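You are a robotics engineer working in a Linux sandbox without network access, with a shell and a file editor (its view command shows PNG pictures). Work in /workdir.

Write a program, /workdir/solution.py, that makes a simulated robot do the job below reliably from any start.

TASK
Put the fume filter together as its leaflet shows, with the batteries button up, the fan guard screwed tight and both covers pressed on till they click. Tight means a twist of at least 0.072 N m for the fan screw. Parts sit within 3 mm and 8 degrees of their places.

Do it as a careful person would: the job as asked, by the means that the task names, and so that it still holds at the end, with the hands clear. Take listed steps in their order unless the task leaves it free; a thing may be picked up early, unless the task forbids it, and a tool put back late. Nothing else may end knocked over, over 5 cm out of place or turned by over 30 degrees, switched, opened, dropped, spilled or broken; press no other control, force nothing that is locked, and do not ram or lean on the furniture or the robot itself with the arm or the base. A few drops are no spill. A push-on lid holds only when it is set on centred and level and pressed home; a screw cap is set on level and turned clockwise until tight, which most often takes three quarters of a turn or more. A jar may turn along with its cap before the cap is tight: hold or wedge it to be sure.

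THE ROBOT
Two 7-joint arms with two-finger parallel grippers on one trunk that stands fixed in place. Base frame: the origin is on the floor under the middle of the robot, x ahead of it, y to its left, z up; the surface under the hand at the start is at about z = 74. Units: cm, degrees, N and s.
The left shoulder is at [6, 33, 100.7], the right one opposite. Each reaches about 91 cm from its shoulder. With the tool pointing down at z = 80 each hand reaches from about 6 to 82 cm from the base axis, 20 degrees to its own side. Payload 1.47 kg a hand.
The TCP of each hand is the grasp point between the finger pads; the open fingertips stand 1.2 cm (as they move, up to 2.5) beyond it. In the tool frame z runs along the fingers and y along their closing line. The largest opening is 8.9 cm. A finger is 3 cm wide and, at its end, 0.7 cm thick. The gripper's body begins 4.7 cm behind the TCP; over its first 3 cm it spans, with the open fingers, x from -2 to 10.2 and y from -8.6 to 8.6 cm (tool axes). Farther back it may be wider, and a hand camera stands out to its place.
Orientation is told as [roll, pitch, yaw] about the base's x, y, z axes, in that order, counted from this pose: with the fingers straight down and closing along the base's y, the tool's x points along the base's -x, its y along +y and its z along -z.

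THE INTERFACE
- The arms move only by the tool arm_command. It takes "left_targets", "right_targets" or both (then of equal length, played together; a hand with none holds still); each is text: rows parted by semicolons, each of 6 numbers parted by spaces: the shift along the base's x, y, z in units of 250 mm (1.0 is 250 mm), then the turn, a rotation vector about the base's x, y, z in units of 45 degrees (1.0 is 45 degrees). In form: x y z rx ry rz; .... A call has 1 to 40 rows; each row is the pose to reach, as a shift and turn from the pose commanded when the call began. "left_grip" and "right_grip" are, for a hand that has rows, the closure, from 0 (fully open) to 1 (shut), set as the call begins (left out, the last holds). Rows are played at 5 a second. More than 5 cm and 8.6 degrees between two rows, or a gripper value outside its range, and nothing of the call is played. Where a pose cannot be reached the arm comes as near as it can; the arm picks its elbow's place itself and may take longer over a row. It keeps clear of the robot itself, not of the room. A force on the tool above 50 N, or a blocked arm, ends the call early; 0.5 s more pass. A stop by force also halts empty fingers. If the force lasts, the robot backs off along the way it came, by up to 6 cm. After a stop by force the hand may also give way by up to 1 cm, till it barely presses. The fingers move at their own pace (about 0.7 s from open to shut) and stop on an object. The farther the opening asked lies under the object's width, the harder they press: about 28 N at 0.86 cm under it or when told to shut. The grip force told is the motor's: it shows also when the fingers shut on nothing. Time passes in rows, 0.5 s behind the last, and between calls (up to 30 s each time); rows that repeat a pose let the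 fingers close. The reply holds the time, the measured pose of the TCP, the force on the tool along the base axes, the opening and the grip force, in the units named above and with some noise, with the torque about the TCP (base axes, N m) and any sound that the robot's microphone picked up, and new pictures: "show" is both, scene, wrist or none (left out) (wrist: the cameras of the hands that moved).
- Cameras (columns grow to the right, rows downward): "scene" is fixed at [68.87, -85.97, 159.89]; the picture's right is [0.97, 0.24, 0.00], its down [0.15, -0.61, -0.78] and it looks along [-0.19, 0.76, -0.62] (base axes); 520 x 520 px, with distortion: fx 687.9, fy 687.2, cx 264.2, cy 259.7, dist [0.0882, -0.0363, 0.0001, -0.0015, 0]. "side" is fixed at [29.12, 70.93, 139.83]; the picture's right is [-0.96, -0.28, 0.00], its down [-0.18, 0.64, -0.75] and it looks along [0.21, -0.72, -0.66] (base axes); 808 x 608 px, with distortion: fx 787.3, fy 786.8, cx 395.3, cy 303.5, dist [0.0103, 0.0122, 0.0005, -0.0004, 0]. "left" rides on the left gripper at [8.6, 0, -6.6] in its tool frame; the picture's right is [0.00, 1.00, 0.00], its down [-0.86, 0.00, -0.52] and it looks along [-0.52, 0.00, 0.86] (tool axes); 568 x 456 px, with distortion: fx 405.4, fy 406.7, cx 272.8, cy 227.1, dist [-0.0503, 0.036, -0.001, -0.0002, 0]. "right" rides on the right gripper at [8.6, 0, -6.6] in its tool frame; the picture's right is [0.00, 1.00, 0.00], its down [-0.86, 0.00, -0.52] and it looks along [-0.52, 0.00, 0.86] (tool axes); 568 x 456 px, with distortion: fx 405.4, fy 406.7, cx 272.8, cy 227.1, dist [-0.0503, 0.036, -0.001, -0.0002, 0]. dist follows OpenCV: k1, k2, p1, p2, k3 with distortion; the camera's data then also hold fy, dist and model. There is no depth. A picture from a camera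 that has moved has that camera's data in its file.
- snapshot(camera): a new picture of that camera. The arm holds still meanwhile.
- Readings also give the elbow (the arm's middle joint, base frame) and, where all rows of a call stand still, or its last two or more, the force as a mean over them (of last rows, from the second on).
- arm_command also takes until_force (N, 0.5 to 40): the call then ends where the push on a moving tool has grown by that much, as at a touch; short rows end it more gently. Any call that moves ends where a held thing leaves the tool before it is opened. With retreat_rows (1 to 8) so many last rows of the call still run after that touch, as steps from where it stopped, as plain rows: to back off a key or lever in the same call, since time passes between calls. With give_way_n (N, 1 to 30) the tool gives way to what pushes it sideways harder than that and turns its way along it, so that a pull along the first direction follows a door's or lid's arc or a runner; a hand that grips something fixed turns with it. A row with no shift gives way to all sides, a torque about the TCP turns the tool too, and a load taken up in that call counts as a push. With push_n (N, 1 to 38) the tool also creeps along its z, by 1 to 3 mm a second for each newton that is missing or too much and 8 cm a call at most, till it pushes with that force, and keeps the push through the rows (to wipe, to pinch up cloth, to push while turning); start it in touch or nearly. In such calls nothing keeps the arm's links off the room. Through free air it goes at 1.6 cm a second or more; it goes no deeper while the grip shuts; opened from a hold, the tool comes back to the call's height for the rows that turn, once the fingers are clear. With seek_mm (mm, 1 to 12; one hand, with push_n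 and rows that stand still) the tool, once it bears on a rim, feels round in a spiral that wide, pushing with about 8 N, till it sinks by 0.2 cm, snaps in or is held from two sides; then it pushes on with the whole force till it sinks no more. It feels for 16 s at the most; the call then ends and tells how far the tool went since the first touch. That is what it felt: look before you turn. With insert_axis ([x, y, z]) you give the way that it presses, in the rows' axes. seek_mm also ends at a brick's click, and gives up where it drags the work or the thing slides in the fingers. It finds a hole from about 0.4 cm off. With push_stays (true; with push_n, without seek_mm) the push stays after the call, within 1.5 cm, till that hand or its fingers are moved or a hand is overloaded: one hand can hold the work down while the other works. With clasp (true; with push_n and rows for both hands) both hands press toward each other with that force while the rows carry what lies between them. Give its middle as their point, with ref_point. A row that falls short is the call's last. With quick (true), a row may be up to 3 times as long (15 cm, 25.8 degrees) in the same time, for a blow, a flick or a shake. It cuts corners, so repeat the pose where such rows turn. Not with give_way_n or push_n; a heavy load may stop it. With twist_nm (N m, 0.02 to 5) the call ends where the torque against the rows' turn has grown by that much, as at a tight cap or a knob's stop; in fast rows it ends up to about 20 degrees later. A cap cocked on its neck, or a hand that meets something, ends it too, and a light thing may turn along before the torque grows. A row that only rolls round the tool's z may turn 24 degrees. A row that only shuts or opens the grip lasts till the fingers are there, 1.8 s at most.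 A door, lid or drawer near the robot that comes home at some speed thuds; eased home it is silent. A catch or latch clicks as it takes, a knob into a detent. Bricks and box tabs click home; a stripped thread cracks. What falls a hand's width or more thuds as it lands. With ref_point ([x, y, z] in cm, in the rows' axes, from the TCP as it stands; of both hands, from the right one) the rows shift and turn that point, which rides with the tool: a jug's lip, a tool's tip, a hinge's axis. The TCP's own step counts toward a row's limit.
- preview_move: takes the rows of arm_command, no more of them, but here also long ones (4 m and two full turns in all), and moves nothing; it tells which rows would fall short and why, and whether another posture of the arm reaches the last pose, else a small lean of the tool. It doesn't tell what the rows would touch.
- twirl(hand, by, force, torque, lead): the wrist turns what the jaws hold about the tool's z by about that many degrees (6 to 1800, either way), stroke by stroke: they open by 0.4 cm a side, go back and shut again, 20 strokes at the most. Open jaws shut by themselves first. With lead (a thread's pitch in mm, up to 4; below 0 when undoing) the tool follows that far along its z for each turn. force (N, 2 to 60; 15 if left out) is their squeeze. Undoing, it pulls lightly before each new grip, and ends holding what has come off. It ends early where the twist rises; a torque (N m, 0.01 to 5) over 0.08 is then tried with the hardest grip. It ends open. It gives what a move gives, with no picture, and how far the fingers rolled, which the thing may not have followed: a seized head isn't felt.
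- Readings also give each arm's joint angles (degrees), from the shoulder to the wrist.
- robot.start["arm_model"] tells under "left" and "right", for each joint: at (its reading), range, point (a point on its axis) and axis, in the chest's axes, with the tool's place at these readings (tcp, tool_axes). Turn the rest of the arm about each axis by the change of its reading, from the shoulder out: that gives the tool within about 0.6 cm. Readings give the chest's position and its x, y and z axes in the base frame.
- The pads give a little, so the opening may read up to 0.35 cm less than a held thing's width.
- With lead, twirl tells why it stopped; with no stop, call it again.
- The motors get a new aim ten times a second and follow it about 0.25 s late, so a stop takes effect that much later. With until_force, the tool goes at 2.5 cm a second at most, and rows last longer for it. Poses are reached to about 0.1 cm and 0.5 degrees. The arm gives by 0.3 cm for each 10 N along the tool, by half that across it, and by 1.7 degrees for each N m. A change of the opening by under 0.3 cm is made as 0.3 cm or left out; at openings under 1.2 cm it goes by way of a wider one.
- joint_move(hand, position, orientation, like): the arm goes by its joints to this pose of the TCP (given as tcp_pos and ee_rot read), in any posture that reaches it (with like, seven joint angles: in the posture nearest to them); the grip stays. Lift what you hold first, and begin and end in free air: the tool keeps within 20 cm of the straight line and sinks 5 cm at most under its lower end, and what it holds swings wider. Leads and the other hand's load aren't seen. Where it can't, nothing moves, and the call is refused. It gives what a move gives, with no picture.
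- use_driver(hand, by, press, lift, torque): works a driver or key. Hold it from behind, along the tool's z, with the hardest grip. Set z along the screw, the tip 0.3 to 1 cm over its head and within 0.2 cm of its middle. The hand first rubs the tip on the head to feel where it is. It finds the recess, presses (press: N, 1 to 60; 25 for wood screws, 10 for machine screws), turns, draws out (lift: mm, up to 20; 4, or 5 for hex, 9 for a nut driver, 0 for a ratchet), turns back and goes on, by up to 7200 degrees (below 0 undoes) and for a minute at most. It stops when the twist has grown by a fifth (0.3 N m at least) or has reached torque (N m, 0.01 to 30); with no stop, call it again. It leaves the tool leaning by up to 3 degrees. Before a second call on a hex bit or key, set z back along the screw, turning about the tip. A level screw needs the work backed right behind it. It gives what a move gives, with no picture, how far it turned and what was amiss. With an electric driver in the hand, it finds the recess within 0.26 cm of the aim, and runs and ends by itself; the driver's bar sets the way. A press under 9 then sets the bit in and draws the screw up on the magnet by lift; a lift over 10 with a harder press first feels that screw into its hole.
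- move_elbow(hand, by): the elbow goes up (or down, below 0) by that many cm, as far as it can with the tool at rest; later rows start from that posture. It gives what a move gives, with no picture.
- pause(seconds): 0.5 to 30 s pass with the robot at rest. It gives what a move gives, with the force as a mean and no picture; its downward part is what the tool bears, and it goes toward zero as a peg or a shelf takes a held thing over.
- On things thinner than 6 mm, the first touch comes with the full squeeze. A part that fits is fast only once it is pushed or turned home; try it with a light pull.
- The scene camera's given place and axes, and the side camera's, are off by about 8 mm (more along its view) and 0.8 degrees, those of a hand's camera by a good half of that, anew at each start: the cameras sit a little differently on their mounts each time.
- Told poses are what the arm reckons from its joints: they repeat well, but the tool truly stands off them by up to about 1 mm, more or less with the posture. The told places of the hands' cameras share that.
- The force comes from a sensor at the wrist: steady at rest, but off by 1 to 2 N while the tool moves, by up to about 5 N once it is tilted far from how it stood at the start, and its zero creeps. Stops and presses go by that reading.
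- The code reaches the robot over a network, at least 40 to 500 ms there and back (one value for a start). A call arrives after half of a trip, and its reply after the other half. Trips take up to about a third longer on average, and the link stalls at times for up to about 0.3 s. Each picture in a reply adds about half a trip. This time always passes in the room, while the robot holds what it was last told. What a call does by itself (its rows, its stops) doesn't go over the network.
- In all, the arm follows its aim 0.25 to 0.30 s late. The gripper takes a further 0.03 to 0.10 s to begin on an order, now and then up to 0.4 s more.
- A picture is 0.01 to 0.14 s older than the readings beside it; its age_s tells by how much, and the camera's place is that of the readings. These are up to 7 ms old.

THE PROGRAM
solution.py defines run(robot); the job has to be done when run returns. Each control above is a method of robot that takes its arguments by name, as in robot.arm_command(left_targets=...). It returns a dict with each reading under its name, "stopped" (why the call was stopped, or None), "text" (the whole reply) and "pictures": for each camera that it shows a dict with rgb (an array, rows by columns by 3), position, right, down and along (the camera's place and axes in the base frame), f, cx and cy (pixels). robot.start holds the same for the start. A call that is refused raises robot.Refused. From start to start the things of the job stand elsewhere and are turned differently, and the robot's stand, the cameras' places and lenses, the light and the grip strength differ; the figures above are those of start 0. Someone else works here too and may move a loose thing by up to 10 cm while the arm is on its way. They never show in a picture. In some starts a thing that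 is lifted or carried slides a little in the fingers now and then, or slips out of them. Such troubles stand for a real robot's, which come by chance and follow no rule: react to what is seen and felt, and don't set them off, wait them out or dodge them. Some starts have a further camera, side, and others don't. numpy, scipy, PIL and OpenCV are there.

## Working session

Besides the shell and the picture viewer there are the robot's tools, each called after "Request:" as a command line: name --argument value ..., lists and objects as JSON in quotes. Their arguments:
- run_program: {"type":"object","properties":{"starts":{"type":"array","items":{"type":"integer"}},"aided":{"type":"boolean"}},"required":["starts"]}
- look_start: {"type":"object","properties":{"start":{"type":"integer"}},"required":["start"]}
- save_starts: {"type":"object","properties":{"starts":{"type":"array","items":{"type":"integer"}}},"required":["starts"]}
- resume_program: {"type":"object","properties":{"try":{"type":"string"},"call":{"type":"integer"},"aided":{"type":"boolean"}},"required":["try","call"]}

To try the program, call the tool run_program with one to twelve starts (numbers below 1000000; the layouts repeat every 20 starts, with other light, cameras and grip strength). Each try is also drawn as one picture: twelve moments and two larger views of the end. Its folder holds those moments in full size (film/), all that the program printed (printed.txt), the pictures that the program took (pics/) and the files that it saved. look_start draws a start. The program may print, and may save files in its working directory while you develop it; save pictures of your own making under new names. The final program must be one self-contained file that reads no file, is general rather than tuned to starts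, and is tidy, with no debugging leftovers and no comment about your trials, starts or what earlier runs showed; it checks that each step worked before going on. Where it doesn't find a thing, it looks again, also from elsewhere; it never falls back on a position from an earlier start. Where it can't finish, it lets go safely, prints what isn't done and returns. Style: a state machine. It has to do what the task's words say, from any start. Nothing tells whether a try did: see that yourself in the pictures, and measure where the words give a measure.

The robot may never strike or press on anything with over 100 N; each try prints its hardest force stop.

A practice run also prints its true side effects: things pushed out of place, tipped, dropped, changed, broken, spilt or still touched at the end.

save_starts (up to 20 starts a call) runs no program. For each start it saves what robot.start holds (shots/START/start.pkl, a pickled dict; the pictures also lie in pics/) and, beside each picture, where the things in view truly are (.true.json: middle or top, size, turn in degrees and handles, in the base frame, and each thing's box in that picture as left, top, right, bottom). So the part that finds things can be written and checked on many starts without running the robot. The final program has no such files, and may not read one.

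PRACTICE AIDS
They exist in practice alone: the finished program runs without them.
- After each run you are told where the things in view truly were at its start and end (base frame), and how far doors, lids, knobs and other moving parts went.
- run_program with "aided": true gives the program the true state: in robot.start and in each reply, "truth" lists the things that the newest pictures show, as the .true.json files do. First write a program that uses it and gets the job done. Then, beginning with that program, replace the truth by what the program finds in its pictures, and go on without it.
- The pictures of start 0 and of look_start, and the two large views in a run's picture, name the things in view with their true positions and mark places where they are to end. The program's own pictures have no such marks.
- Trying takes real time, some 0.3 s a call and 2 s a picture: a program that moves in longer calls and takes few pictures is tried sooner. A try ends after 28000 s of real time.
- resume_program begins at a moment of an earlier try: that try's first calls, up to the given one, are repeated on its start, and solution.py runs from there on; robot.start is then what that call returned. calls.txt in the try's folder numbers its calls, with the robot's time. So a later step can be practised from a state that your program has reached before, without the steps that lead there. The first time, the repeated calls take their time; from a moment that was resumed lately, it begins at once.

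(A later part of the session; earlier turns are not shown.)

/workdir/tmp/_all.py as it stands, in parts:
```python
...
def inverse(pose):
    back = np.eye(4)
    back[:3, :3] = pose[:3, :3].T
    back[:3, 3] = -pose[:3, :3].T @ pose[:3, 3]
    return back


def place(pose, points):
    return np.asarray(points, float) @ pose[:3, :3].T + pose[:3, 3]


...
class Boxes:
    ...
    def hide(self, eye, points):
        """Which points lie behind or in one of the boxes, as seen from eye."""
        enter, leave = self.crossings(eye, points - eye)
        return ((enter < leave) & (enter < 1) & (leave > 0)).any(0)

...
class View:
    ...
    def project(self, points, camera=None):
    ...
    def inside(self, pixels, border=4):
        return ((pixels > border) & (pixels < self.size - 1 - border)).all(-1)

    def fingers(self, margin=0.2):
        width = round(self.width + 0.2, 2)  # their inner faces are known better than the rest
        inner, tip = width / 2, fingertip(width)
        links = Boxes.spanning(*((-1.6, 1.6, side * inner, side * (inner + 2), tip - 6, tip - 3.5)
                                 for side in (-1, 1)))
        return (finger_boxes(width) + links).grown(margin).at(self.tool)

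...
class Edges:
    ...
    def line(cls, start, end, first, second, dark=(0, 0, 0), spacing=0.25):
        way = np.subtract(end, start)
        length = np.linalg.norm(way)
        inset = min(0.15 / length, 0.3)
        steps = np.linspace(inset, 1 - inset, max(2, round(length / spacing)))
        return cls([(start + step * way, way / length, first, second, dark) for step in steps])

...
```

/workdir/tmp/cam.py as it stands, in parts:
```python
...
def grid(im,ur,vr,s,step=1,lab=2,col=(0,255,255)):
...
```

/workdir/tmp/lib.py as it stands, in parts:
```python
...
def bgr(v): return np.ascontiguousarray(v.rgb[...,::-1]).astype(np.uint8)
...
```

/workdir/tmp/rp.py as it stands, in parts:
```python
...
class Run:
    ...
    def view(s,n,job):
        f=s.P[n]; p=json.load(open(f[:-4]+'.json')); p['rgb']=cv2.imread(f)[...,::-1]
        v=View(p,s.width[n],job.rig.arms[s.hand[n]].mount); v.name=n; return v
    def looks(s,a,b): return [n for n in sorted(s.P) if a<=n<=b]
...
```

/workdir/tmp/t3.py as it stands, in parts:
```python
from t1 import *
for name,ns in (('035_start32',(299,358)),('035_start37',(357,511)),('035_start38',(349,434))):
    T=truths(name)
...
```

```bash
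cd /workdir; tmp/lg 041_start29 1110 1220 | cut -c1-130 | awk 'NR%4==0 || NR<6' | head -50; tmp/lg 041_start29 690 706 | cut -c1-130
```

```text
 #1110 l n=2 p=[54.29 1.84 82.88] r=[-0.1 0.1 -179.5] f=[0.4 1.5 -1.2] w=0.87 
 #1111 l n=1 {'grip': 0.798} p=[54.3 1.82 82.98] r=[-0.1 0.1 -179.5] f=[0.2 0.5 1.1] w=1.79 
 #1112 l n=1 p=[54.28 1.85 82.86] r=[-0.1 0.0 -179.5] f=[0.3 1.0 0.7] w=1.79 
 #1113 l n=1 {'grip': 1.0} p=[54.28 1.85 82.85] r=[-0.1 0.0 -179.5] f=[0.3 0.8 0.5] w=0.87 
 #1114 l n=2 p=[54.22 1.91 83.83] r=[0.0 0.1 -179.6] f=[0.1 0.9 -2.4] w=0.92 
 #1117 l n=1 {'grip': 1.0} p=[54.39 1.58 83.38] r=[0.2 0.3 -179.7] f=[-0.4 -1.9 7.8] w=0.87 
 #1121 l n=1 {'grip': 1.0} p=[54.44 1.62 83.39] r=[0.2 -0.1 -179.8] f=[-0.3 -0.5 6.4] w=0.87 
 #1125 l n=1 {'grip': 1.0} p=[54.35 1.57 83.36] r=[-0.1 -0.1 180.0] f=[-0.9 -1.5 7.8] w=0.87 
 #1129 l n=1 {'grip': 1.0} p=[54.4 1.57 83.38] r=[0.0 -0.1 179.9] f=[-1.3 -1.2 7.8] w=0.87 
 #1133 l n=1 {'grip': 1.0} p=[54.39 1.54 83.39] r=[0.1 -0.1 179.9] f=[-1.1 -1.5 8.0] w=0.87 
 #1137 l n=1 {'grip': 1.0} p=[54.38 1.51 83.4] r=[0.1 0.2 -179.8] f=[-0.1 -2.0 7.7] w=0.87 
 #1141 l n=1 {'grip': 1.0} p=[54.36 1.57 83.37] r=[0.0 0.0 -179.9] f=[-0.9 -1.6 8.1] w=0.87 
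 #1145 l n=1 {'grip': 1.0} p=[54.4 1.54 83.37] r=[0.1 0.0 -179.9] f=[0.1 -2.2 7.6] w=0.87 
 #1149 l n=1 {'grip': 1.0} p=[54.35 1.58 83.38] r=[0.3 0.3 180.0] f=[-1.8 -0.9 8.4] w=0.87 
 #1153 l n=1 {'grip': 1.0} p=[54.31 1.56 83.36] r=[0.2 0.1 -179.7] f=[-2.1 -0.8 8.7] w=0.87 
 #1157 l n=1 {'grip': 1.0} p=[54.38 1.64 83.35] r=[0.3 0.0 -179.7] f=[0.3 -0.6 7.1] w=0.87 
 #1161 l n=1 {'grip': 1.0} p=[54.37 1.54 83.39] r=[0.1 0.0 -179.9] f=[-1.2 -1.6 8.1] w=0.87 
 #1165 l n=1 {'grip': 1.0} p=[54.39 1.58 83.39] r=[0.0 -0.1 -179.9] f=[-0.5 -1.0 7.0] w=0.87 
 #1169 l n=1 {'grip': 1.0} p=[54.37 1.58 83.39] r=[0.1 0.3 180.0] f=[-1.3 -1.3 8.2] w=0.87 
 #1173 l n=1 {'grip': 1.0} p=[54.36 1.6 83.37] r=[0.0 0.2 179.9] f=[-1.3 -0.7 8.5] w=0.87 
 #1177 l n=1 {'grip': 1.0} p=[54.36 1.52 83.39] r=[0.0 0.0 -179.8] f=[-1.3 -1.3 8.1] w=0.87 
 #1181 l n=1 {'grip': 1.0} p=[54.31 1.65 83.36] r=[-0.1 -0.1 -179.8] f=[-1.4 -0.6 8.4] w=0.87 
 #1185 l n=1 {'grip': 1.0} p=[54.38 1.63 83.36] r=[0.0 -0.1 -179.9] f=[-0.9 -1.3 7.7] w=0.87 
 #1189 l n=1 {'grip': 1.0} p=[54.36 1.56 83.35] r=[0.1 0.0 -180.0] f=[-0.7 -0.7 7.0] w=0.87 
 #1193 l n=1 {'grip': 1.0} p=[54.39 1.56 83.37] r=[0.2 0.0 -179.7] f=[0.0 -1.8 6.8] w=0.87 
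 #1197 l n=1 {'grip': 1.0} p=[54.38 1.58 83.38] r=[0.1 -0.1 -179.7] f=[-0.9 -1.4 7.9] w=0.87 
 #1201 l n=1 {'grip': 1.0} p=[54.38 1.53 83.38] r=[0.2 0.3 -179.8] f=[-1.2 -1.3 7.8] w=0.87 
 #1205 l n=1 {'grip': 1.0} p=[54.34 1.61 83.38] r=[0.2 0.0 -179.8] f=[-2.0 -0.8 8.0] w=0.87 
 #1209 l n=1 {'grip': 1.0} p=[54.39 1.63 83.37] r=[0.2 -0.1 -179.9] f=[-1.0 -1.3 7.5] w=0.87 
 #1213 l n=1 {'grip': 1.0} p=[54.4 1.69 83.36] r=[0.0 0.0 -179.8] f=[-0.1 -0.7 6.3] w=0.87 
 #1217 l n=1 {'grip': 1.0} p=[54.35 1.55 83.38] r=[0.2 0.3 179.9] f=[-1.5 -1.3 8.1] w=0.87 
 #690 l n=2 p=[54.35 1.87 83.84] r=[0.0 0.1 -179.9] f=[-0.5 0.9 1.1] w=1.79 
 #691 l n=1 p=[54.28 1.87 83.34] r=[0.0 0.1 -179.9] f=[-0.1 0.6 0.4] w=1.79 
 #692 l n=1 p=[54.31 1.88 82.86] r=[0.0 0.1 -179.9] f=[-0.1 0.8 1.0] w=1.79 
 #693 l n=1 {'grip': 1.0} p=[54.37 2.0 82.88] r=[-0.3 -0.4 -179.9] f=[0.3 3.0 1.2] w=0.92 
 #694 l n=4 p=[54.36 1.87 82.81] r=[-0.2 -0.4 -179.9] f=[0.3 2.6 -0.3] w=0.92 
 #695 l n=1 {'grip': 0.798} p=[54.34 1.85 82.83] r=[-0.1 0.0 -179.9] f=[0.3 1.1 0.9] w=1.79 
 #696 l n=1 {'grip': 1.0} p=[54.35 1.87 82.84] r=[-0.2 0.0 -179.9] f=[0.4 2.4 1.0] w=0.92 
 #697 l n=4 p=[54.32 1.87 82.84] r=[-0.1 0.0 -179.9] f=[0.7 1.0 -0.3] w=0.92 
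 #698 l n=1 {'grip': 0.798} p=[54.33 1.86 82.84] r=[-0.1 0.0 -179.9] f=[0.0 0.6 0.8] w=1.79 
 #699 l n=1 {'grip': 1.0} p=[54.33 1.87 82.84] r=[-0.1 0.0 -179.9] f=[-0.1 0.7 0.7] w=0.92 
 #700 l n=4 p=[54.34 1.9 82.87] r=[-0.1 0.0 -179.9] f=[0.3 1.4 0.7] w=0.92 
 #701 l n=1 {'grip': 0.798} p=[54.32 1.86 82.88] r=[-0.1 0.0 -180.0] f=[0.1 0.7 1.0] w=1.79 
 #702 l n=1 {'grip': 1.0} p=[54.32 1.86 82.88] r=[-0.1 0.0 -180.0] f=[0.0 0.8 0.7] w=0.92 
 #703 l n=4 p=[54.33 1.85 82.87] r=[-0.1 0.1 -180.0] f=[-0.3 0.7 1.7] w=0.92 
 #704 l n=1 {'grip': 0.798} p=[54.31 1.86 82.83] r=[-0.1 0.0 -180.0] f=[-0.3 0.6 0.8] w=1.79 
 #705 l n=1 {'grip': 1.0} p=[54.31 1.86 82.85] r=[-0.1 0.0 -180.0] f=[-0.3 0.8 1.0] w=0.92 
 #706 l n=4 p=[54.31 1.86 82.84] r=[-0.1 0.0 -180.0] f=[-0.3 0.9 -0.1] w=0.92 
```

```bash
cd /workdir; cat tmp/rp.py tmp/ov.py; ls runs/035_start29/pics | head -30; cat src/e_calibration.py | head -5
```

```text
"""replay helpers: states and views of a run"""
import sys,re; sys.path.insert(0,'/workdir/tmp')
from lib import *
import _all, ov
class Run:
    def __init__(s,name):
        s.name=name; s.P=ov.pics(name); s.lines=open(f'/workdir/runs/{name}/log.txt').read().splitlines()
        s.width={}; w={'r':OPEN,'l':OPEN}; s.hand={}
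        for l in s.lines:
            m=re.match(r'  #(\d+) t=\S+ (\w) .* w=([\d.]+)',l)
            if m: w[m.group(2)]=float(m.group(3))
            m=re.match(r'  #(\d+) look (\w+)',l)
            if m: s.width[int(m.group(1))]=w[m.group(2)[0]]; s.hand[int(m.group(1))]=m.group(2)
        s.states=[]
        with open(f'/workdir/runs/{name}/states.pkl','rb') as f:
            while True:
                try: s.states.append(pickle.load(f))
                except EOFError: break
    def job(s,call,state=None):
        n,st,blob=[x for x in s.states if x[0]<=call and state in (None,x[1])][-1]
        return Loader(io.BytesIO(blob)).load()
    def view(s,n,job):
        f=s.P[n]; p=json.load(open(f[:-4]+'.json')); p['rgb']=cv2.imread(f)[...,::-1]
        v=View(p,s.width[n],job.rig.arms[s.hand[n]].mount); v.name=n; return v
    def looks(s,a,b): return [n for n in sorted(s.P) if a<=n<=b]
    def spans(s,state):
        return [(x[0],y[0]) for x,y in zip(s.states,s.states[1:]) if x[1]==state]
    def noted(s,prefix):
        out=[];n=0
        for l in s.lines:
            m=re.match(r'  #(\d+)',l)
            if m: n=int(m.group(1))
            if l.startswith(prefix): out.append((n,l))
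        return out
def tile(v,edges,pose,r=100,S=2,text='',screens=Boxes(),c=None):
    m=find_marks(v,edges,pose,2,screens+v.fingers())
    return ov.tile(bgr(v),v.project(place(pose,m.points)),v.project(pose[:3,3]) if c is None else c,r,S,f'{v.name} {text}')
"""ov.py run calls(a-b or a,b) [labels] [radius] [scale]: overlay crops"""
import sys,pickle,glob,cv2,numpy as np
def items(run):
    with open(f'/workdir/runs/{run}/shown.pkl','rb') as f:
        while True:
            try: yield pickle.load(f)
            except EOFError: return
def pics(run):
    import re,os
    looks=[int(m.group(1)) for l in open(f'/workdir/runs/{run}/log.txt') for m in [re.match(r'  #(\d+) look',l)] if m]
    files=sorted((f for f in glob.glob(f'/workdir/runs/{run}/pics/*.png') if not os.path.basename(f).startswith('000_')),key=lambda f:int(os.path.basename(f).split('_')[0]))
    return dict(zip(looks,files[-len(looks):]))
def tile(im,pts,c,r,S,text):
    c=np.round(c if c is not None else (284,260)).astype(int); c=np.clip(c,r,np.array(im.shape[1::-1])-r)
    a=cv2.resize(im[c[1]-r:c[1]+r,c[0]-r:c[0]+r],None,fx=S,fy=S,interpolation=cv2.INTER_CUBIC); a=(255*(a/255.)**.75).astype(np.uint8)
    for q in (pts-(c-r)+.5)*S-.5: cv2.circle(a,tuple((q*16).astype(int)),12,(0,0,255),-1,16,4)
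    cv2.putText(a,text,(3,14),0,.45,(0,255,255),1,16); return a
def grid(T,out='/workdir/tmp/m.png',W=1300):
    n=max(1,min(len(T),W//T[0].shape[1])); T=T+[np.zeros_like(T[0])]*(-len(T)%n)
    cv2.imwrite(out,np.vstack([np.hstack(T[i:i+n]) for i in range(0,len(T),n)]))
if __name__=='__main__':
    T=[]; r=int(sys.argv[1]); S=float(sys.argv[2])
    for spec in sys.argv[3:]:
        run,calls,*lab=spec.split(':'); P=pics(run)
        want=set()
        for c in calls.split(','): a,*b=map(int,c.split('-')); want|=set(range(a,(b or [a])[0]+1))
        seen=set()
        for n,label,pts,c,*_ in items(run):
            if n in want and (not lab or label in lab[0].split(',')): T.append(tile(cv2.imread(P[n]),pts,c,r,S,f'{run[9:]} {n} {label}')); seen.add(n)
        if not lab or 'raw' in lab[0]: T+=[tile(cv2.imread(P[n]),np.zeros((0,2)),None,r,S,f'{run[9:]} {n}') for n in sorted(want) if n in P and n not in seen]
    grid(T)
000_left.json
000_left.png
000_right.json
000_right.png
000_scene.json
000_scene.png
000_side.json
000_side.png
007_right.json
007_right.png
009_right.json
009_right.png
012_right.json
012_right.png
014_right.json
014_right.png
016_right.json
016_right.png
019_right.json
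019_right.png
021_right.json
021_right.png
027_left.json
027_left.png
029_left.json
029_left.png
032_left.json
032_left.png
034_left.json
034_left.png
# --------------------------------------------------------------------------- calibration

def finger_edges():
    """The outline of the open fingers as the hand's camera sees it, in the tool frame."""
    edges = Edges()
```

View /workdir/start0/pics/000_side.png

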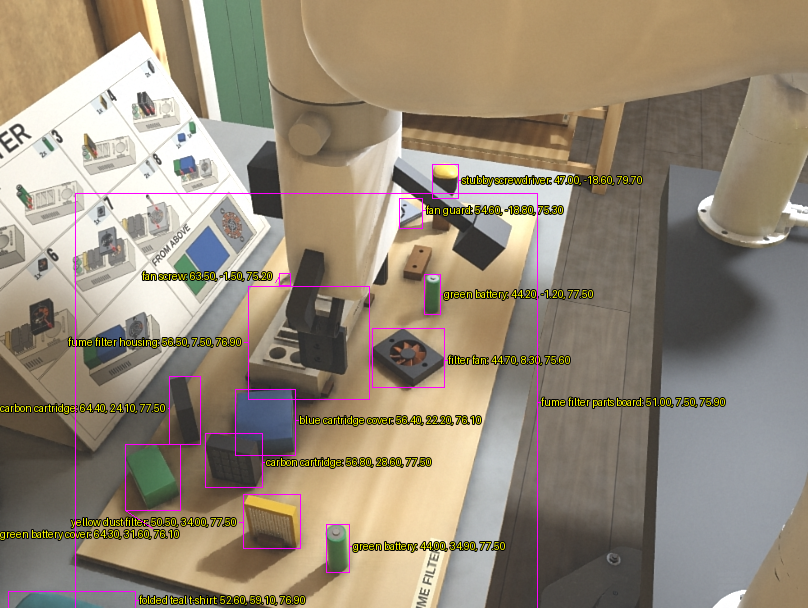

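```bash
cd /workdir/tmp; cat > blk.py <<'EOF'
from rp import *
import sys
T=[]
for name in ['035_start29','035_start37','035_start38','035_start32']:
    r=Run(name); 
    c=[]
    for n in r.looks(30,700):
        if n not in r.width: continue
        job=r.job(n)
        if job.world.housing is None or not job.calibrated: continue
        v=r.view(n,job); p=place(job.world.housing,np.array([16.5,-8.5,-2.3]))
        if v.inside(v.project(p),70) and not (v.fingers()).hide(v.eye,p[None])[0]: c.append((np.linalg.norm(v.eye-p),n,v,job))
    c.sort(key=lambda e:e[0])
    for d,n,v,job in c[:2]:
        H=job.world.housing
        # rectify on the block's top
        S=60; xs=np.arange(12.5,20.5,1/S); ys=np.arange(-6,-11,-1/S)
        P=np.stack(np.broadcast_arrays(xs[None],ys[:,None],-2.3),-1)
        q=v.project(place(H,P.reshape(-1,3))).reshape(len(ys),len(xs),2).astype(np.float32)
        im=cv2.remap(bgr(v),q[...,0],q[...,1],cv2.INTER_CUBIC)
        for x in range(13,21): cv2.line(im,(int((x-12.5)*S),0),(int((x-12.5)*S),8),(0,0,255))
        for y in range(-7,-11,-1): cv2.line(im,(0,int((-6-y)*S)),(8,int((-6-y)*S)),(0,0,255))
        cv2.putText(im,f'{name} {n} d={d:.0f} eye={place(inverse(H),v.eye).round(0)}',(10,24),0,.45,(0,255,255),1,16)
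        T.append(im)
ov.grid(T,W=1000)
EOF
OMP_NUM_THREADS=1 timeout 500 python3 blk.py
```

```text
(no output)
```

View /workdir/tmp/m.png

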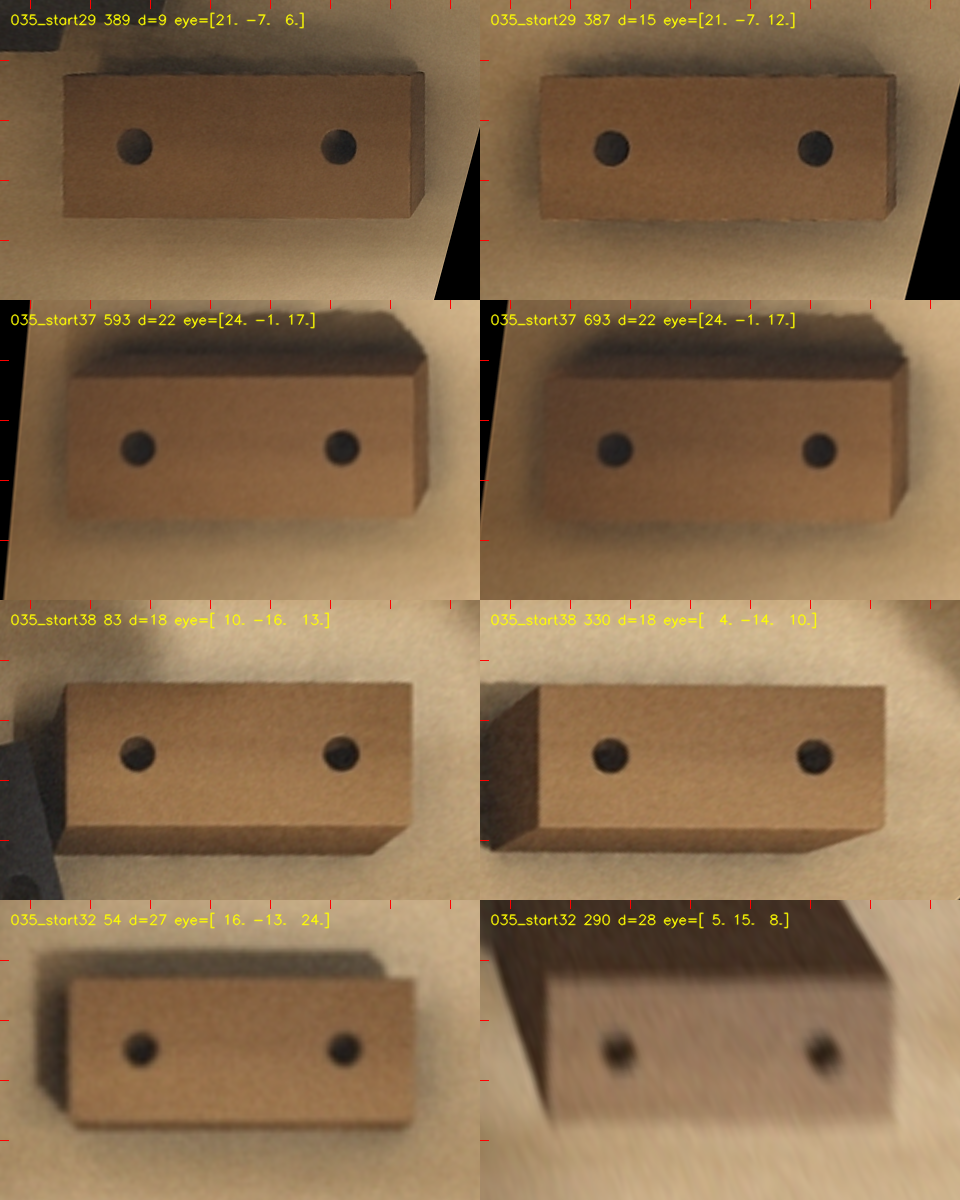

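```bash
cd /workdir; cat src/g_planning.py src/e_calibration.py
```

```text
# --------------------------------------------------------------------------- planning

TRAVEL_HEIGHT = 6.7  # over the board: clear of any part that stands on it
CARRYING_STEP = 3.0  # from one row to the next


class Space:
    """The room that one hand has among the things."""

    def __init__(self, world, hand, without=None):
        self.world, self.hand = world, hand
        self.things = world.things(without) + world.obstacles
        if not any(part.kind is DRIVER for part in world.parts):
            self.things += DRIVER.boxes.at(world.housing @ STAND)
        self.solids = self.things + (BENCH_BOXES + UNSEEN_BOXES).at(world.housing) + TRUNK
        self.bulky = self.things + OTHER_SHOULDER[hand].grown(3)

    def room(self, tool, width, load=Boxes(), enough=1.0):
        """The gap that hand, load and arm keep beyond their margins; -inf out of reach."""
        reached = posture(self.hand, tool)
        if reached is None:
            return -math.inf
        width = round(width, 1)
        room = (finger_boxes(width) + load).at(tool).gap(self.things, enough)
        if room > 0:
            room = min(room, hand_boxes(width).at(tool).gap(self.solids, enough + 0.4) - 0.4)
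        if room > 0:
            room = min(room, arm_boxes(reached[1], tool).gap(self.bulky, enough + 1) - 1)
        return room

    def room_along(self, poses, width, load=Boxes()):
        room = 1.0
        for pose in poses:
            room = min(room, self.room(pose, width, load))
            if room <= 0:
                break
        return room

    def arc(self, start, end, count):
        """So many poses on the tool's way from start to end when the joints turn evenly."""
        first, last = (posture(self.hand, pose)[0] for pose in (start, end))
        return [forward(self.hand, first + share * (last - first))[0] for share in np.arange(1, count + 1) / count]

    def between(self, start, end):
        """Poses on the straight way from start to end, turning as the joints would;
        None where the arm cannot follow them."""
        if any(posture(self.hand, pose) is None for pose in (start, end)):
            return None
        count = math.ceil(max(distance(start, end) / CARRYING_STEP, 1e-6))
        while True:
            poses = [placed_at(turned, shifted[:3, 3]) for turned, shifted
                     in zip(self.arc(start, end, count)[:-1], straight(start, end, count))] + [end]
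            swing = max(swivel(a, b) for a, b in zip([start] + poses, poses))
            if swing < 8:
                break
            count = math.ceil(count * swing / 7.5)
        postures = [posture(self.hand, pose) for pose in [start] + poses]
        if any(reached is None for reached in postures):
            return None
        return poses if np.abs(np.diff([angles for angles, _ in postures], axis=0)).max() < 30 else None

    def swings(self, start, leg, width):
        """As few poses of a leg as will do when the joints swing from each to the next."""
        arc, half = self.arc(start, leg[-1], len(leg)), len(leg) // 2
        if not half or (min(pose[2, 3] for pose in arc) > min(start[2, 3], leg[-1][2, 3]) - 0.8
                        and max(map(distance, arc, leg)) < 14
                        and self.room_along(arc, width) > 0.7 * self.room_along(leg, width)):
            return leg[-1:]
        return self.swings(start, leg[:half], width) + self.swings(leg[half - 1], leg[half:], width)

    def route(self, start, end, width, load=Boxes()):
        """Legs of poses that lead from start to end over the things, or None."""
        if posture(self.hand, end) is None:
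            return None
        wanted = 0.7 * max(0.01, min(self.room(pose, width, load) for pose in (start, end)))
        shoulder = np.array([6.0, 33 * SIDE[self.hand], 0.0])
        low = [(finger_boxes(round(width, 1)) + load).at(pose).corners()[..., 2].min()
               for pose in (start, end)]
        for rise, back in sorted(itertools.product((0, 3, 6, 10, 15), (0, 4, 9, 16)), key=sum):
            level = self.world.level(BOARD_TOP + TRAVEL_HEIGHT + rise)
            stops = [raised(pose, max(0.0, level - under)) for pose, under in zip((start, end), low)]
            stops = [shift(*back * unit((shoulder - pose[:3, 3]) * (1, 0.5, 0))) @ pose for pose in stops]
            legs = [self.between(a, b) for a, b in zip([start] + stops, stops + [end])
                    if not np.allclose(a, b, atol=1e-3)]
            if None not in legs and all(self.room_along(leg, width, load) >= wanted for leg in legs):
                return legs
        return None


def straight(start, end, count):
    """So many poses on the shortest way from start to end, the last at end."""
    spin, way = rotation_vector(end @ inverse(start)), end[:3, 3] - start[:3, 3]
    return [placed_at(nudge(np.r_[0, 0, 0, spin * share]) @ start, start[:3, 3] + way * share)
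            for share in np.arange(1, count + 1) / count]


def squared(kind, hold):
    """How a part at this pose in the tool ends up once the pads have centred and aligned it."""
    own = np.abs(hold[1, :3]).argmax()
    across = kind.is_round and abs(hold[1, 2]) < 0.75
    old = hold[:3, 2 if kind.is_round else own]
    new = old * (1, 0, 1) if across else Y * np.sign(old[1])
    point = place(hold, HEAD * Z * (kind is SCREW and across))
    return shift(*point * (1, 0, 1)) @ turn(np.cross(old, new) + 1e-12, angle_between(old, new)) @ shift(*-point) @ hold


@dataclass
class Transfer:
    """How one hand takes a part and puts it somewhere."""
    hand: str
    part: Part
    grip: Grip
    pose: np.ndarray  # the part's pose, or a turn of it that looks the same
    take: np.ndarray  # the tool's pose when the fingers shut
    opening: float
    cost: float
    goal: np.ndarray = None  # where the part is to be let go, in the housing's frame

    @property
    def hold(self):
        return squared(self.part.kind, inverse(self.take) @ self.pose)


class Planner:
    """Finds grips and places for one part."""

    def __init__(self, world, part, tools):
        self.world, self.part, self.kind, self.tools = world, part, part.kind, tools
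        self.spaces = {hand: Space(world, hand, part) for hand in HANDS}

    def deepest(self, pose, grip, floor=None):
        """How deep the fingers may go on the part at a pose before they meet the floor under it."""
        tool, width = pose @ grip.tool(0), round(grip.width, 1)
        if tool[2, 2] > -0.3:
            return -math.inf
        tips = (finger_boxes(width) + finger_boxes(min(OPEN, width + 1))).at(tool).corners()[::2].reshape(-1, 3)
        gap = (tips[:, 2] - (floor or self.world.floor(tips, self.part))).min()
        return min(grip.most, (gap - (0.0 if self.kind is SCREW else 0.17)) / -tool[2, 2])

    def hover(self, take, opening):
        """The tool's pose from which the part is looked at first."""
        hover = take @ shift(z=-6.5)
        lowest = finger_boxes(round(opening, 1)).at(hover).corners()[..., 2].min()
        return raised(hover, max(0.0, self.world.level(BOARD_TOP + TRAVEL_HEIGHT) - lowest))

    def room_to_take(self, hand, take, width, opening):
        space = self.spaces[hand]
        return min(space.room_along([take] + straight(take, self.hover(take, opening), 3), opening),
                   space.room_along([take, raised(take, 3.0)], width))

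    def effort(self, hand, pose):
        """A cost for poses far from where the hand is, near the end of its reach, or tried in vain."""
        angles = posture(hand, pose)[0]
        tight = np.clip(1 - np.minimum(angles - JOINT_RANGE[:, 0], JOINT_RANGE[:, 1] - angles) / 15, 0, 1)
        now = self.tools[hand]
        vain = sum(0.3 + (distance(pose, tried.take) < 1.5 and swivel(pose, tried.take) < 20)
                   for tried in self.world.mishaps if tried.hand == hand)
        return 0.6 * tight.sum() + min(distance(pose, now), 10) / 60 + min(swivel(pose, now), 90) / 300 + vain

    def taking(self, hand, pose, grip, most):
        """The best way to take the part at a pose with a grip, at most so deep; None if there is none."""
        ways = []
        if self.kind.is_round and abs(pose[2, 2]) < 0.99:
            pose = frame(pose[:3, 2], np.cross(Z, pose[:3, 2]), pose[:3, 3])
        for variant in (pose @ spin for spin in self.kind.turns):
            roll = abs(variant[2] @ grip.pose[:, 1])
            if roll > (0.3 if self.kind.is_round else 0.45):
                continue
            depth = min(most, self.deepest(variant, grip))
            if depth < grip.least:
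                continue
            take = variant @ grip.tool(depth)
            span = 2 * np.abs(place(inverse(take) @ variant, self.kind.hull)[:, 1]).max()
            for spare in (1.8, 0.9):
                opening = min(OPEN, max(grip.width, span) + spare)
                room = self.room_to_take(hand, take, grip.width, opening)
                if room > 0.2:
                    cost = grip.cost + 2.8 - room - spare + most - depth + 3 * roll + self.effort(hand, take)
                    ways.append(Transfer(hand, self.part, grip, variant, take, opening, cost))
                if room > 0.2 or room == -math.inf:
                    break
        return cheapest(ways)

    def putting(self, transfer, goals):
        """The transfer with the best of the goals, or None where the hand has no room at any."""
        space, hold, width, ways = self.spaces[transfer.hand], transfer.hold, transfer.grip.width, []
        for goal in goals:
            put = goal @ inverse(hold)
            above = straight(put, raised(put, 3.5 + self.kind.size[2]), 3)
            room = min(space.room(put, width), space.room_along([put] + above, min(OPEN, width + 0.7)))
            if room > 0.08:
                ways.append(replace(transfer, goal=inverse(self.world.housing) @ goal,
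                                    cost=transfer.cost + 1 - room + self.effort(transfer.hand, put) / 2))
        return cheapest(ways)

    def transfers(self, pose, goals, grips, floor):
        """Transfers from a pose to one of the goals, over a floor: the best for each grip and hand."""
        for grip in sorted(grips, key=lambda grip: grip.cost):
            most = self.deepest(goals[0], grip, self.world.level(floor))
            for hand in HANDS if most >= grip.least else ():
                transfer = self.taking(hand, pose, grip, most)
                transfer = transfer and self.putting(transfer, goals)
                if transfer:
                    yield transfer

    def fitting(self, seat, pose=None):
        """The best transfer straight to a seat, which is given in the housing's frame; or None."""
        goals = [self.world.housing @ seat @ spin for spin in self.kind.turns if spin[2, 2] > 0]
        return cheapest(self.transfers(self.part.pose if pose is None else pose, goals,
                                       [grip for grip in self.kind.grips if grip.fits], COLLAR + 0.05))

    def pointing(self, hand, point, hold):
        """The tool's pose that has the driver's tip at a point: upright if the arm reaches that,
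        else leaning a little; None if it does not reach there."""
        inward = np.cross(point - (6, 33 * SIDE[hand], 0), Z)
        for lean in range(9):
            attitude = turn(inward, lean) @ facing(hand, 90)
            pose = placed_at(attitude, point - attitude[:3, :3] @ place(hold, DRIVER_TIP * Z))
            if self.spaces[hand].room_along([pose, raised(pose, 2.5)], DRIVER.size[1]) > 0:
                return pose
        return None

    def driving(self, screws):
        """The best way to take the driver from behind, by a hand that reaches these screws; or None."""
        ways, points = [], [place(screw, (over - SCREW_TIP) * Z) for screw in screws for over in (0.6, 2)]
        for hand, grip in itertools.product(HANDS, (grip for grip in DRIVER.grips if grip.tilt < 1)):
            transfer = self.part.pose[2, 2] > 0.98 and self.taking(hand, self.part.pose, grip, grip.most)
            poses = [self.pointing(hand, point, transfer.hold) for point in points] if transfer else [None]
            if all(pose is not None for pose in poses):
                lean = max(angle_between(pose[:3, 2], -Z) for pose in poses)
                back = frame(Z, (inverse(self.world.housing) @ transfer.pose)[:3, 1], STAND[:3, 3])
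                ways.append(replace(transfer, cost=transfer.cost + lean, goal=back))
        return cheapest(ways)

    def spots(self, rest):
        """Free places on the board for the part in a rest, the roomiest near the housing first."""
        things, found, spots = self.spaces["right"].things, [], []
        probe = Boxes.rod(0.5, 0.2, 3.0)
        reach = np.linalg.norm(place(rest, self.kind.hull)[:, :2], axis=1).max()
        for x, y in itertools.product(range(-27, 28, 3), range(-18, 8, 3)):
            spot = self.world.housing @ shift(x, y, BOARD_TOP)
            room = probe.at(spot).gap(things, 9.0) - reach
            if room > 0.6:
                found.append((math.hypot(x, y + 12) / 6 - min(room, 4.5), spot))
        for _, spot in sorted(found, key=lambda entry: entry[0]):
            if all(distance(spot, other) > 5 for other in spots):
                spots.append(spot)
        return spots[:8]

    def prospect(self, seat, pose, handy):
        """What the next transfer would cost from a pose: to the seat from a handy rest, else upright."""
        if handy:
            transfer = self.fitting(seat, pose)
        else:
            transfer = cheapest(self.taking(hand, pose, grip, grip.most) for hand in HANDS
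                                for grip in self.kind.grips if abs(grip.tilt - 45) < 1)
        return transfer.cost if transfer else math.inf

    def placings(self, seat):
        """Groups of poses in which the part would be good to be had: one group for each spot and rest."""
        for rest in (rest for rest in self.kind.rests if rest[2, 2] > -0.5):
            for spot in self.spots(rest):
                poses = [spot @ turn(Z, yaw) @ self.kind.resting(rest) for yaw in range(0, 360, 30)]
                period = 12 if rest[2, 2] < 0.99 else 1 if self.kind.is_round else 6
                costs = [self.prospect(seat, pose, rest is self.kind.rests[0]) for pose in poses[:period]]
                good = [pose for pose, cost in zip(poses, itertools.cycle(costs)) if cost < min(costs) + 0.5]
                if good:
                    yield good

    def staging(self, seat):
        """A transfer to a free place from which the part is better to be had, or None."""
        grips = [grip for grip in self.kind.grips
                 if any(self.taking(hand, self.part.pose, grip, grip.most) for hand in HANDS)]
        for goals in self.placings(seat) if grips else ():
            transfer = cheapest(itertools.islice(self.transfers(self.part.pose, goals, grips, BOARD_TOP), 6))
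            if transfer:
                return transfer
        return None


def cheapest(transfers):
    return min(filter(None, transfers), key=lambda transfer: transfer.cost, default=None)

# --------------------------------------------------------------------------- calibration

def finger_edges():
    """The outline of the open fingers as the hand's camera sees it, in the tool frame."""
    edges = Edges()
    for side in (-1, 1):
        for start, end, dark in FINGER_OUTLINE:
            start, end = (np.add(p, (0, OPEN / 2, fingertip(OPEN))) * (1, side, 1) for p in (start, end))
            edges += Edges.line(start, end, X, -Z, dark * (1, side, 1), 0.1)
    return edges


FINGER_OUTLINE = (((-1.1, 0, -0.095), (1.1, 0, -0.095), -Z), ((-1.48, 0, -0.4), (-1.48, 0, -3.0), X),
                  ((1.6, 0.675, -0.4), (1.6, 0.675, -1.7), -Y), ((1.45, 0.2, -0.082), (1.45, 0.7, -0.082), -Z))
FINGER_EDGES = finger_edges()


def plan_view(view, pose, half_size, scale):
    """A view laid flat on the xy plane of a pose, and where that shows something."""
    xs, ys = (np.arange(-half, half + 1e-6, 1 / scale) for half in half_size)
    points = place(pose, np.stack([*np.meshgrid(xs, ys), np.zeros((len(ys), len(xs)))], -1))
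    pixels = view.project(points)
    return view.sample(pixels, view.soft), view.inside(pixels) & (view.sample(pixels, view.free) > 0)


def spot_housing(view):
    """The housing's rough pose in a view and how well it matches, from 0 to 1."""
    scale, half = 5, 34
    middle = view.on_level(view.centre, DECK)[0]
    picture, shown = plan_view(view, shift(*middle), (half, half), scale)
    shade = np.log(picture[..., 2] + 10)
    shade = np.where(shown, shade, np.median(shade[shown])).astype(np.float32)
    x, y = np.meshgrid(np.arange(-50, 51) / scale, np.arange(-24, 25) / scale)
    pattern = np.where((np.abs(x) < 9.2) & (np.abs(y) < 4), 1.0, 0.5)
    pattern[(np.hypot(x - FAN_X, y) < 2) | (np.hypot(x - WELL_X, np.abs(y) - WELL_Y) < 0.94)] = 0.2
    for slot_x, width in SLOTS:
        pattern[(np.abs(x - slot_x) < width / 2) & (np.abs(y) < SLOT_LENGTH / 2)] = 0.0
    pattern = cv2.GaussianBlur(pattern.astype(np.float32), (0, 0), 0.8)
    grain = np.random.default_rng(0).normal(0, 0.03, shade.shape).astype(np.float32)
    best = (None, 0.0)
    for yaw in range(0, 360, 5):
        spin = cv2.getRotationMatrix2D((half * scale, half * scale), yaw, 1)
        turned = cv2.warpAffine(shade, spin, shade.shape, borderMode=cv2.BORDER_REPLICATE) + grain
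        _, match, _, (column, row) = cv2.minMaxLoc(
            cv2.matchTemplate(turned, pattern, cv2.TM_CCOEFF_NORMED))
        if match > best[1]:
            offset = shift((column + 50) / scale - half, (row + 24) / scale - half)
            best = (shift(*middle) @ turn(Z, yaw) @ offset, match)
    return best


def mark_housing(view, housing):
    """The housing's edges in a view whose camera may sit well off its told place."""
    guesses = [view.pose @ nudge((0, 0, depth, 0, 0, roll)) @ inverse(view.pose) @ housing
               for depth in (-0.7, 0, 0.7) for roll in (-1, 0, 1)]
    fits = [fit_pose([view], HOUSING_EDGES, guess, (3,) * 6, FAR, view.fingers(0.6)) for guess in guesses]
    return max(fits, key=lambda fit: fit.share)


def calibrate(views, housing):
    """Sets one hand's mount from its views of the housing and of its own open fingers.
    Returns the housing's pose, or None where too few views show it."""
    mount = views[0].mount
    fits = [mark_housing(view, housing) for view in views]
    seen = [fit.marks[0] for fit in fits if fit.share > 0.75 and fit.count > 200]
    if len(seen) < 4:
        return None

    spreads = np.ravel([(0.6,) * 6, (0.1, 0.1, 0.04, 0.03, 0.03, 0.1), (2, 2, 1, 0.1, 0.1, 3)]
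                       + [(0.04,) * 3 + (0.08,) * 3] * len(seen))

    def errors(values, fingers):
        camera, tool, pose, *wobbles = (nudge(step) for step in values.reshape(-1, 6))
        return np.concatenate(
            [marks.errors(housing @ pose, marks.view.told @ camera @ wobble)
             for marks, wobble in zip(seen, wobbles)]
            + [marks.errors(inverse(LENS) @ tool, camera) for marks in fingers])

    def improved(values, scale, fingers):
        weights = np.concatenate([marks.weights for marks in seen + fingers])
        values = values + robust_solve(lambda more: errors(values + more, fingers),
                                       weights, spreads, scale, values)
        mount.camera, mount.tool = nudge(values[:6]), nudge(values[6:12])
        return values

    values = np.zeros(len(spreads))
    for scale in (100, 20, 3, 1):
        values = improved(values, scale, [])
    for reach, slide in ((8, 16), (8, 0), (5, 0), (3, 0), (2, 0)):
        fingers = [find_marks(view, FINGER_EDGES, view.tool, reach, Boxes(), slide) for view in views]
        values = improved(values, 0.7 * reach, fingers)
    deck = place(housing, [[(x, y, 0) for x in range(-8, 3) for y in (-3.3, 3.3)]])
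    mount.white = np.median([marks.view.sample(marks.view.project(deck), marks.view.tint)[0]
                             for marks in seen], (0, 1))
    return housing @ nudge(values[12:18])


def spot_leaflet(views, housing):
    """The pose of the leaflet's foot: the first long edge behind the board. None if there is none."""
    scale, half, found = 10, (36, 3), []
    for yaw in np.arange(-4, 4.1, 0.5):
        strip = housing @ shift(0, 15, TABLE_TOP) @ turn(Z, yaw)
        steps = shown = 0
        for view in views:
            picture, seen = plan_view(view, strip, half, scale)
            shade, seen = np.log(picture.mean(2) + 4), seen[3:] & seen[:-3]
            steps, shown = steps + seen * np.clip(shade[3:] - shade[:-3], -0.15, 0.15), shown + seen
        runs = ndimage.uniform_filter1d(steps / np.maximum(shown, 1), int(LEAFLET_WIDTH * scale), 1, mode="constant")
        runs *= np.linspace(1.25, 0.75, len(runs))[:, None]
        row, column = np.unravel_index(runs.argmax(), runs.shape)
        found.append((runs.max(), strip @ shift(column / scale - half[0], (row + 1.5) / scale - half[1])))
    strength, foot = max(found, key=lambda entry: entry[0])
    return foot @ turn(X, LEAFLET_SLOPE) if strength > 0.03 else None
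```

```bash
cd /workdir; grep -n "^def \|^class \|    def " src/a_geometry.py src/b_robot_model.py src/c_vision.py | cut -d: -f3- ; sed -n '/^def find_marks/,$p' src/c_vision.py; sed -n '/^def fingertip/,/^def hand_boxes/p' src/b_robot_model.py
```

```text
def unit(v):
def shift(x=0.0, y=0.0, z=0.0):
def turn(axis, degrees):
def nudge(step):
def rotation_vector(matrix):
def inverse(pose):
def place(pose, points):
def placed_at(pose, point):
def raised(pose, height):
def frame(z_axis, y_hint, origin=(0, 0, 0)):
def angle_between(a, b):
def distance(pose_a, pose_b):
def swivel(pose_a, pose_b):
def compass(count):
class Boxes:
    def __init__(self, middles=(), axes=(), halves=()):
    def spanning(cls, *spans):
    def bar(cls, start, end, half_width, half_depth, side=X):
    def rod(cls, radius, low, high):
    def __add__(self, other):
    def at(self, pose):
    def grown(self, margin):
    def corners(self):
    def gap(self, other, far=3.0):
    def crossings(self, starts, ways):
    def hide(self, eye, points):
    def tops(self, points):
def fingertip(width):
def finger_boxes(width):
def hand_boxes(width):
def posture(hand, tool):
def arm_boxes(joints, tool):
def forward(hand, angles):
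def facing(hand, yaw, pitch=0.0):
def aimed_at(attitude, point, away):
class Mount:
def ramp(values, none, full):
class View:
    def __init__(self, picture, width, mount):
    def pose(self):
    def tool(self):
    def eye(self):
    def project(self, points, camera=None):
    def rays(self, pixels):
    def on_level(self, pixels, height):
    def sample(self, pixels, image=None):
    def inside(self, pixels, border=4):
    def fingers(self, margin=0.2):
    def as_from(self, other):
    def outline(self, boxes):
    def free(self):
    def tint(self):
    def slopes(self):
    def ground(self):
    def covered(self, boxes):
class Edges:
    def __init__(self, rows=(), core=None):
    def __add__(self, other):
    def at(self, pose):
    def facing(self, eye):
    def line(cls, start, end, first, second, dark=(0, 0, 0), spacing=0.25):
    def ring(cls, middle, radius, dark=0.0, normal=Z, rim=False):
    def wall(cls, radius, low, high, dark=0.0, spacing=0.25):
    def cylinder(cls, radius, low, high, spacing=0.25):
    def skin(cls, loops, borders):
    def rectangle(cls, middle, length, width, dark=0.0, normal=Z):
    def box(cls, size):
def box_skin(size, spacing=0.55):
def round_skin(radius, low, high, spacing=0.45, ends=True):
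class Marks:
    def errors(self, pose, camera=None):
def edge_strength(slope, darker):
def best_slide(view, pixels, normals, darker, slide):
def find_marks(view, edges, pose, reach, screens, slide=0):
def robust_solve(errors_of, weights, spreads, scale, prior=None, rounds=3):
class Fit:
    def count(self):
    def support(self, tolerance):
    def share(self):
def fit_pose(views, edges, guess, spreads, rounds, screens=Boxes(), pivot=None):
def refit(views, edges, guess, spreads, screens):
def find_marks(view, edges, pose, reach, screens, slide=0):
    """Looks across each visible edge of a model, up to reach pixels, for the picture's edge."""
    seen = edges.at(pose)
    pixels = view.project(seen.points)
    keep = seen.facing(view.eye) & view.inside(pixels)
    keep[keep] = ~screens.hide(view.eye, seen.points[keep])
    if not keep.any():
        return Marks(view, np.zeros((0, 3)), np.zeros((0, 2)), np.zeros((0, 2)), np.zeros(0))
    points, pixels = seen.points[keep], pixels[keep]
    ways = unit(view.project(points + 0.01 * seen.ways[keep]) - pixels)
    normals = ways[:, ::-1] * (1, -1)
    darker = np.sign(((view.project(points + 0.01 * seen.dark[keep]) - pixels) * normals).sum(1))
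    if slide:
        pixels = pixels + best_slide(view, pixels, normals, darker, slide)
    steps = np.arange(-reach - 3, reach + 3.01, 0.5)
    across = pixels[:, None] + steps[None, :, None] * normals[:, None]
    profile = sum(view.sample(across + beside * ways[:, None]) for beside in (-2, -0.7, 0.7, 2)) / 4
    strength = edge_strength(2 * ndimage.gaussian_filter1d(profile, 1.6, axis=1, order=1), darker)
    peaks = (strength >= np.roll(strength, 1, 1)) & (strength > np.roll(strength, -1, 1))
    merit = np.sqrt(strength) * np.exp(-0.8 * (steps / reach) ** 2) * peaks * (np.abs(steps) <= reach)
    best, each = np.clip(merit.argmax(1), 1, len(steps) - 2), np.arange(len(points))
    before, top, after = (strength[each, best + k] for k in (-1, 0, 1))
    offset = steps[best] + 0.25 * np.clip((after - before) / (2 * top - before - after + 1e-6), -1, 1)
    weights = np.clip((top - 0.6) / 2.5, 0, 1) * (merit[each, best] > 0)
    return Marks(view, edges.points[keep], pixels + offset[:, None] * normals, normals, weights)


def robust_solve(errors_of, weights, spreads, scale, prior=None, rounds=3):
    """Gauss-Newton for small steps that make the errors (pixels) least, with outliers
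    beyond about scale left out. Each step is drawn to -prior as if known to its spread."""
    spreads = np.asarray(spreads, float)
    prior = np.zeros(len(spreads)) if prior is None else prior
    errors = errors_of(np.zeros(len(spreads)))
    slopes = np.column_stack([(errors_of(1e-3 * way) - errors) / 1e-3 for way in np.eye(len(spreads))])
    step = np.zeros(len(spreads))
    for _ in range(rounds):
        trust = weights / (1 + ((errors + slopes @ step) / scale) ** 2) ** 2
        step = np.linalg.solve(slopes.T * trust @ slopes + np.diag(spreads ** -2.0),
                               -slopes.T * trust @ errors - prior / spreads ** 2)
    return step


FAR = ((5, 25), (4, 8), (3, 0), (3, 0), (2, 0), (2, 0))  # rounds of a fit: reach and slide
WIDE = ((10, 12), (8, 0), (6, 0), (5, 0), (4, 0), (3, 0))
NEAR = ((4, 7), (4, 0), (3, 0), (2, 0), (2, 0))


@dataclass
class Fit:
    pose: np.ndarray
    marks: list

    @property
    def count(self):
        return sum(len(marks.points) for marks in self.marks)

    def support(self, tolerance):
        """How many of the model's points have an edge within so many pixels."""
        return sum(marks.weights @ (np.abs(marks.errors(self.pose)) < tolerance) for marks in self.marks)

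    @property
    def share(self):
        """The share of the model's visible edges that the pictures bear out."""
        return self.support(0.9) / max(self.count, 12)


def fit_pose(views, edges, guess, spreads, rounds, screens=Boxes(), pivot=None):
    """Moves a model from a guess till its edges lie on the pictures'. The guess is good to its
    spreads along and about the axes of pivot: by default the base's axes at the model's middle."""
    pivot = shift(*guess[:3, 3]) if pivot is None else pivot
    local, step = inverse(pivot) @ guess, np.zeros(6)
    for reach, slide in rounds:
        marks = [find_marks(view, edges, pivot @ nudge(step) @ local, reach, screens + view.fingers(), slide)
                 for view in views]
        step = step + robust_solve(
            lambda more: np.concatenate([m.errors(pivot @ nudge(step + more) @ local) for m in marks]),
            np.concatenate([m.weights for m in marks]), spreads, 30 if slide else reach / 2.5, step)
    return Fit(pivot @ nudge(step) @ local, marks)


def refit(views, edges, guess, spreads, screens):
    """The best fit near a guess or farther along the bench, where the views bear that out better."""
    best = fit_pose(views, edges, guess, spreads, NEAR, screens)
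    fits = [fit_pose(views, edges, best.pose @ shift(along), spreads, NEAR[1:], screens)
            for along in (-0.3, 0.3, -0.6, 0.6)]
    fits.append(fit_pose(views, edges, guess, np.multiply(spreads, (5, 5, 1, 1, 1, 4)), FAR, screens))
    return max([best] + fits, key=lambda fit: fit.share - 0.04 * min(2.0, distance(fit.pose, guess)))
def fingertip(width):
    """How far the fingertips stand beyond the TCP at an opening."""
    return math.sqrt(5.5 ** 2 - (width / 2 - 0.9) ** 2) - 3.0


@functools.lru_cache(maxsize=256)
def finger_boxes(width):
    tip, inner = fingertip(width), width / 2
    boxes = Boxes()
    for side in (-1, 1):
        boxes += Boxes.spanning(
            (-1.55, 1.55, side * inner, side * (inner + 0.72), tip - 1.2, tip),
            (-1.6, 1.6, side * inner, side * (inner + 1.35), tip - 4.4, tip - 1.2))
    return boxes


@functools.lru_cache(maxsize=256)
def hand_boxes(width):
```

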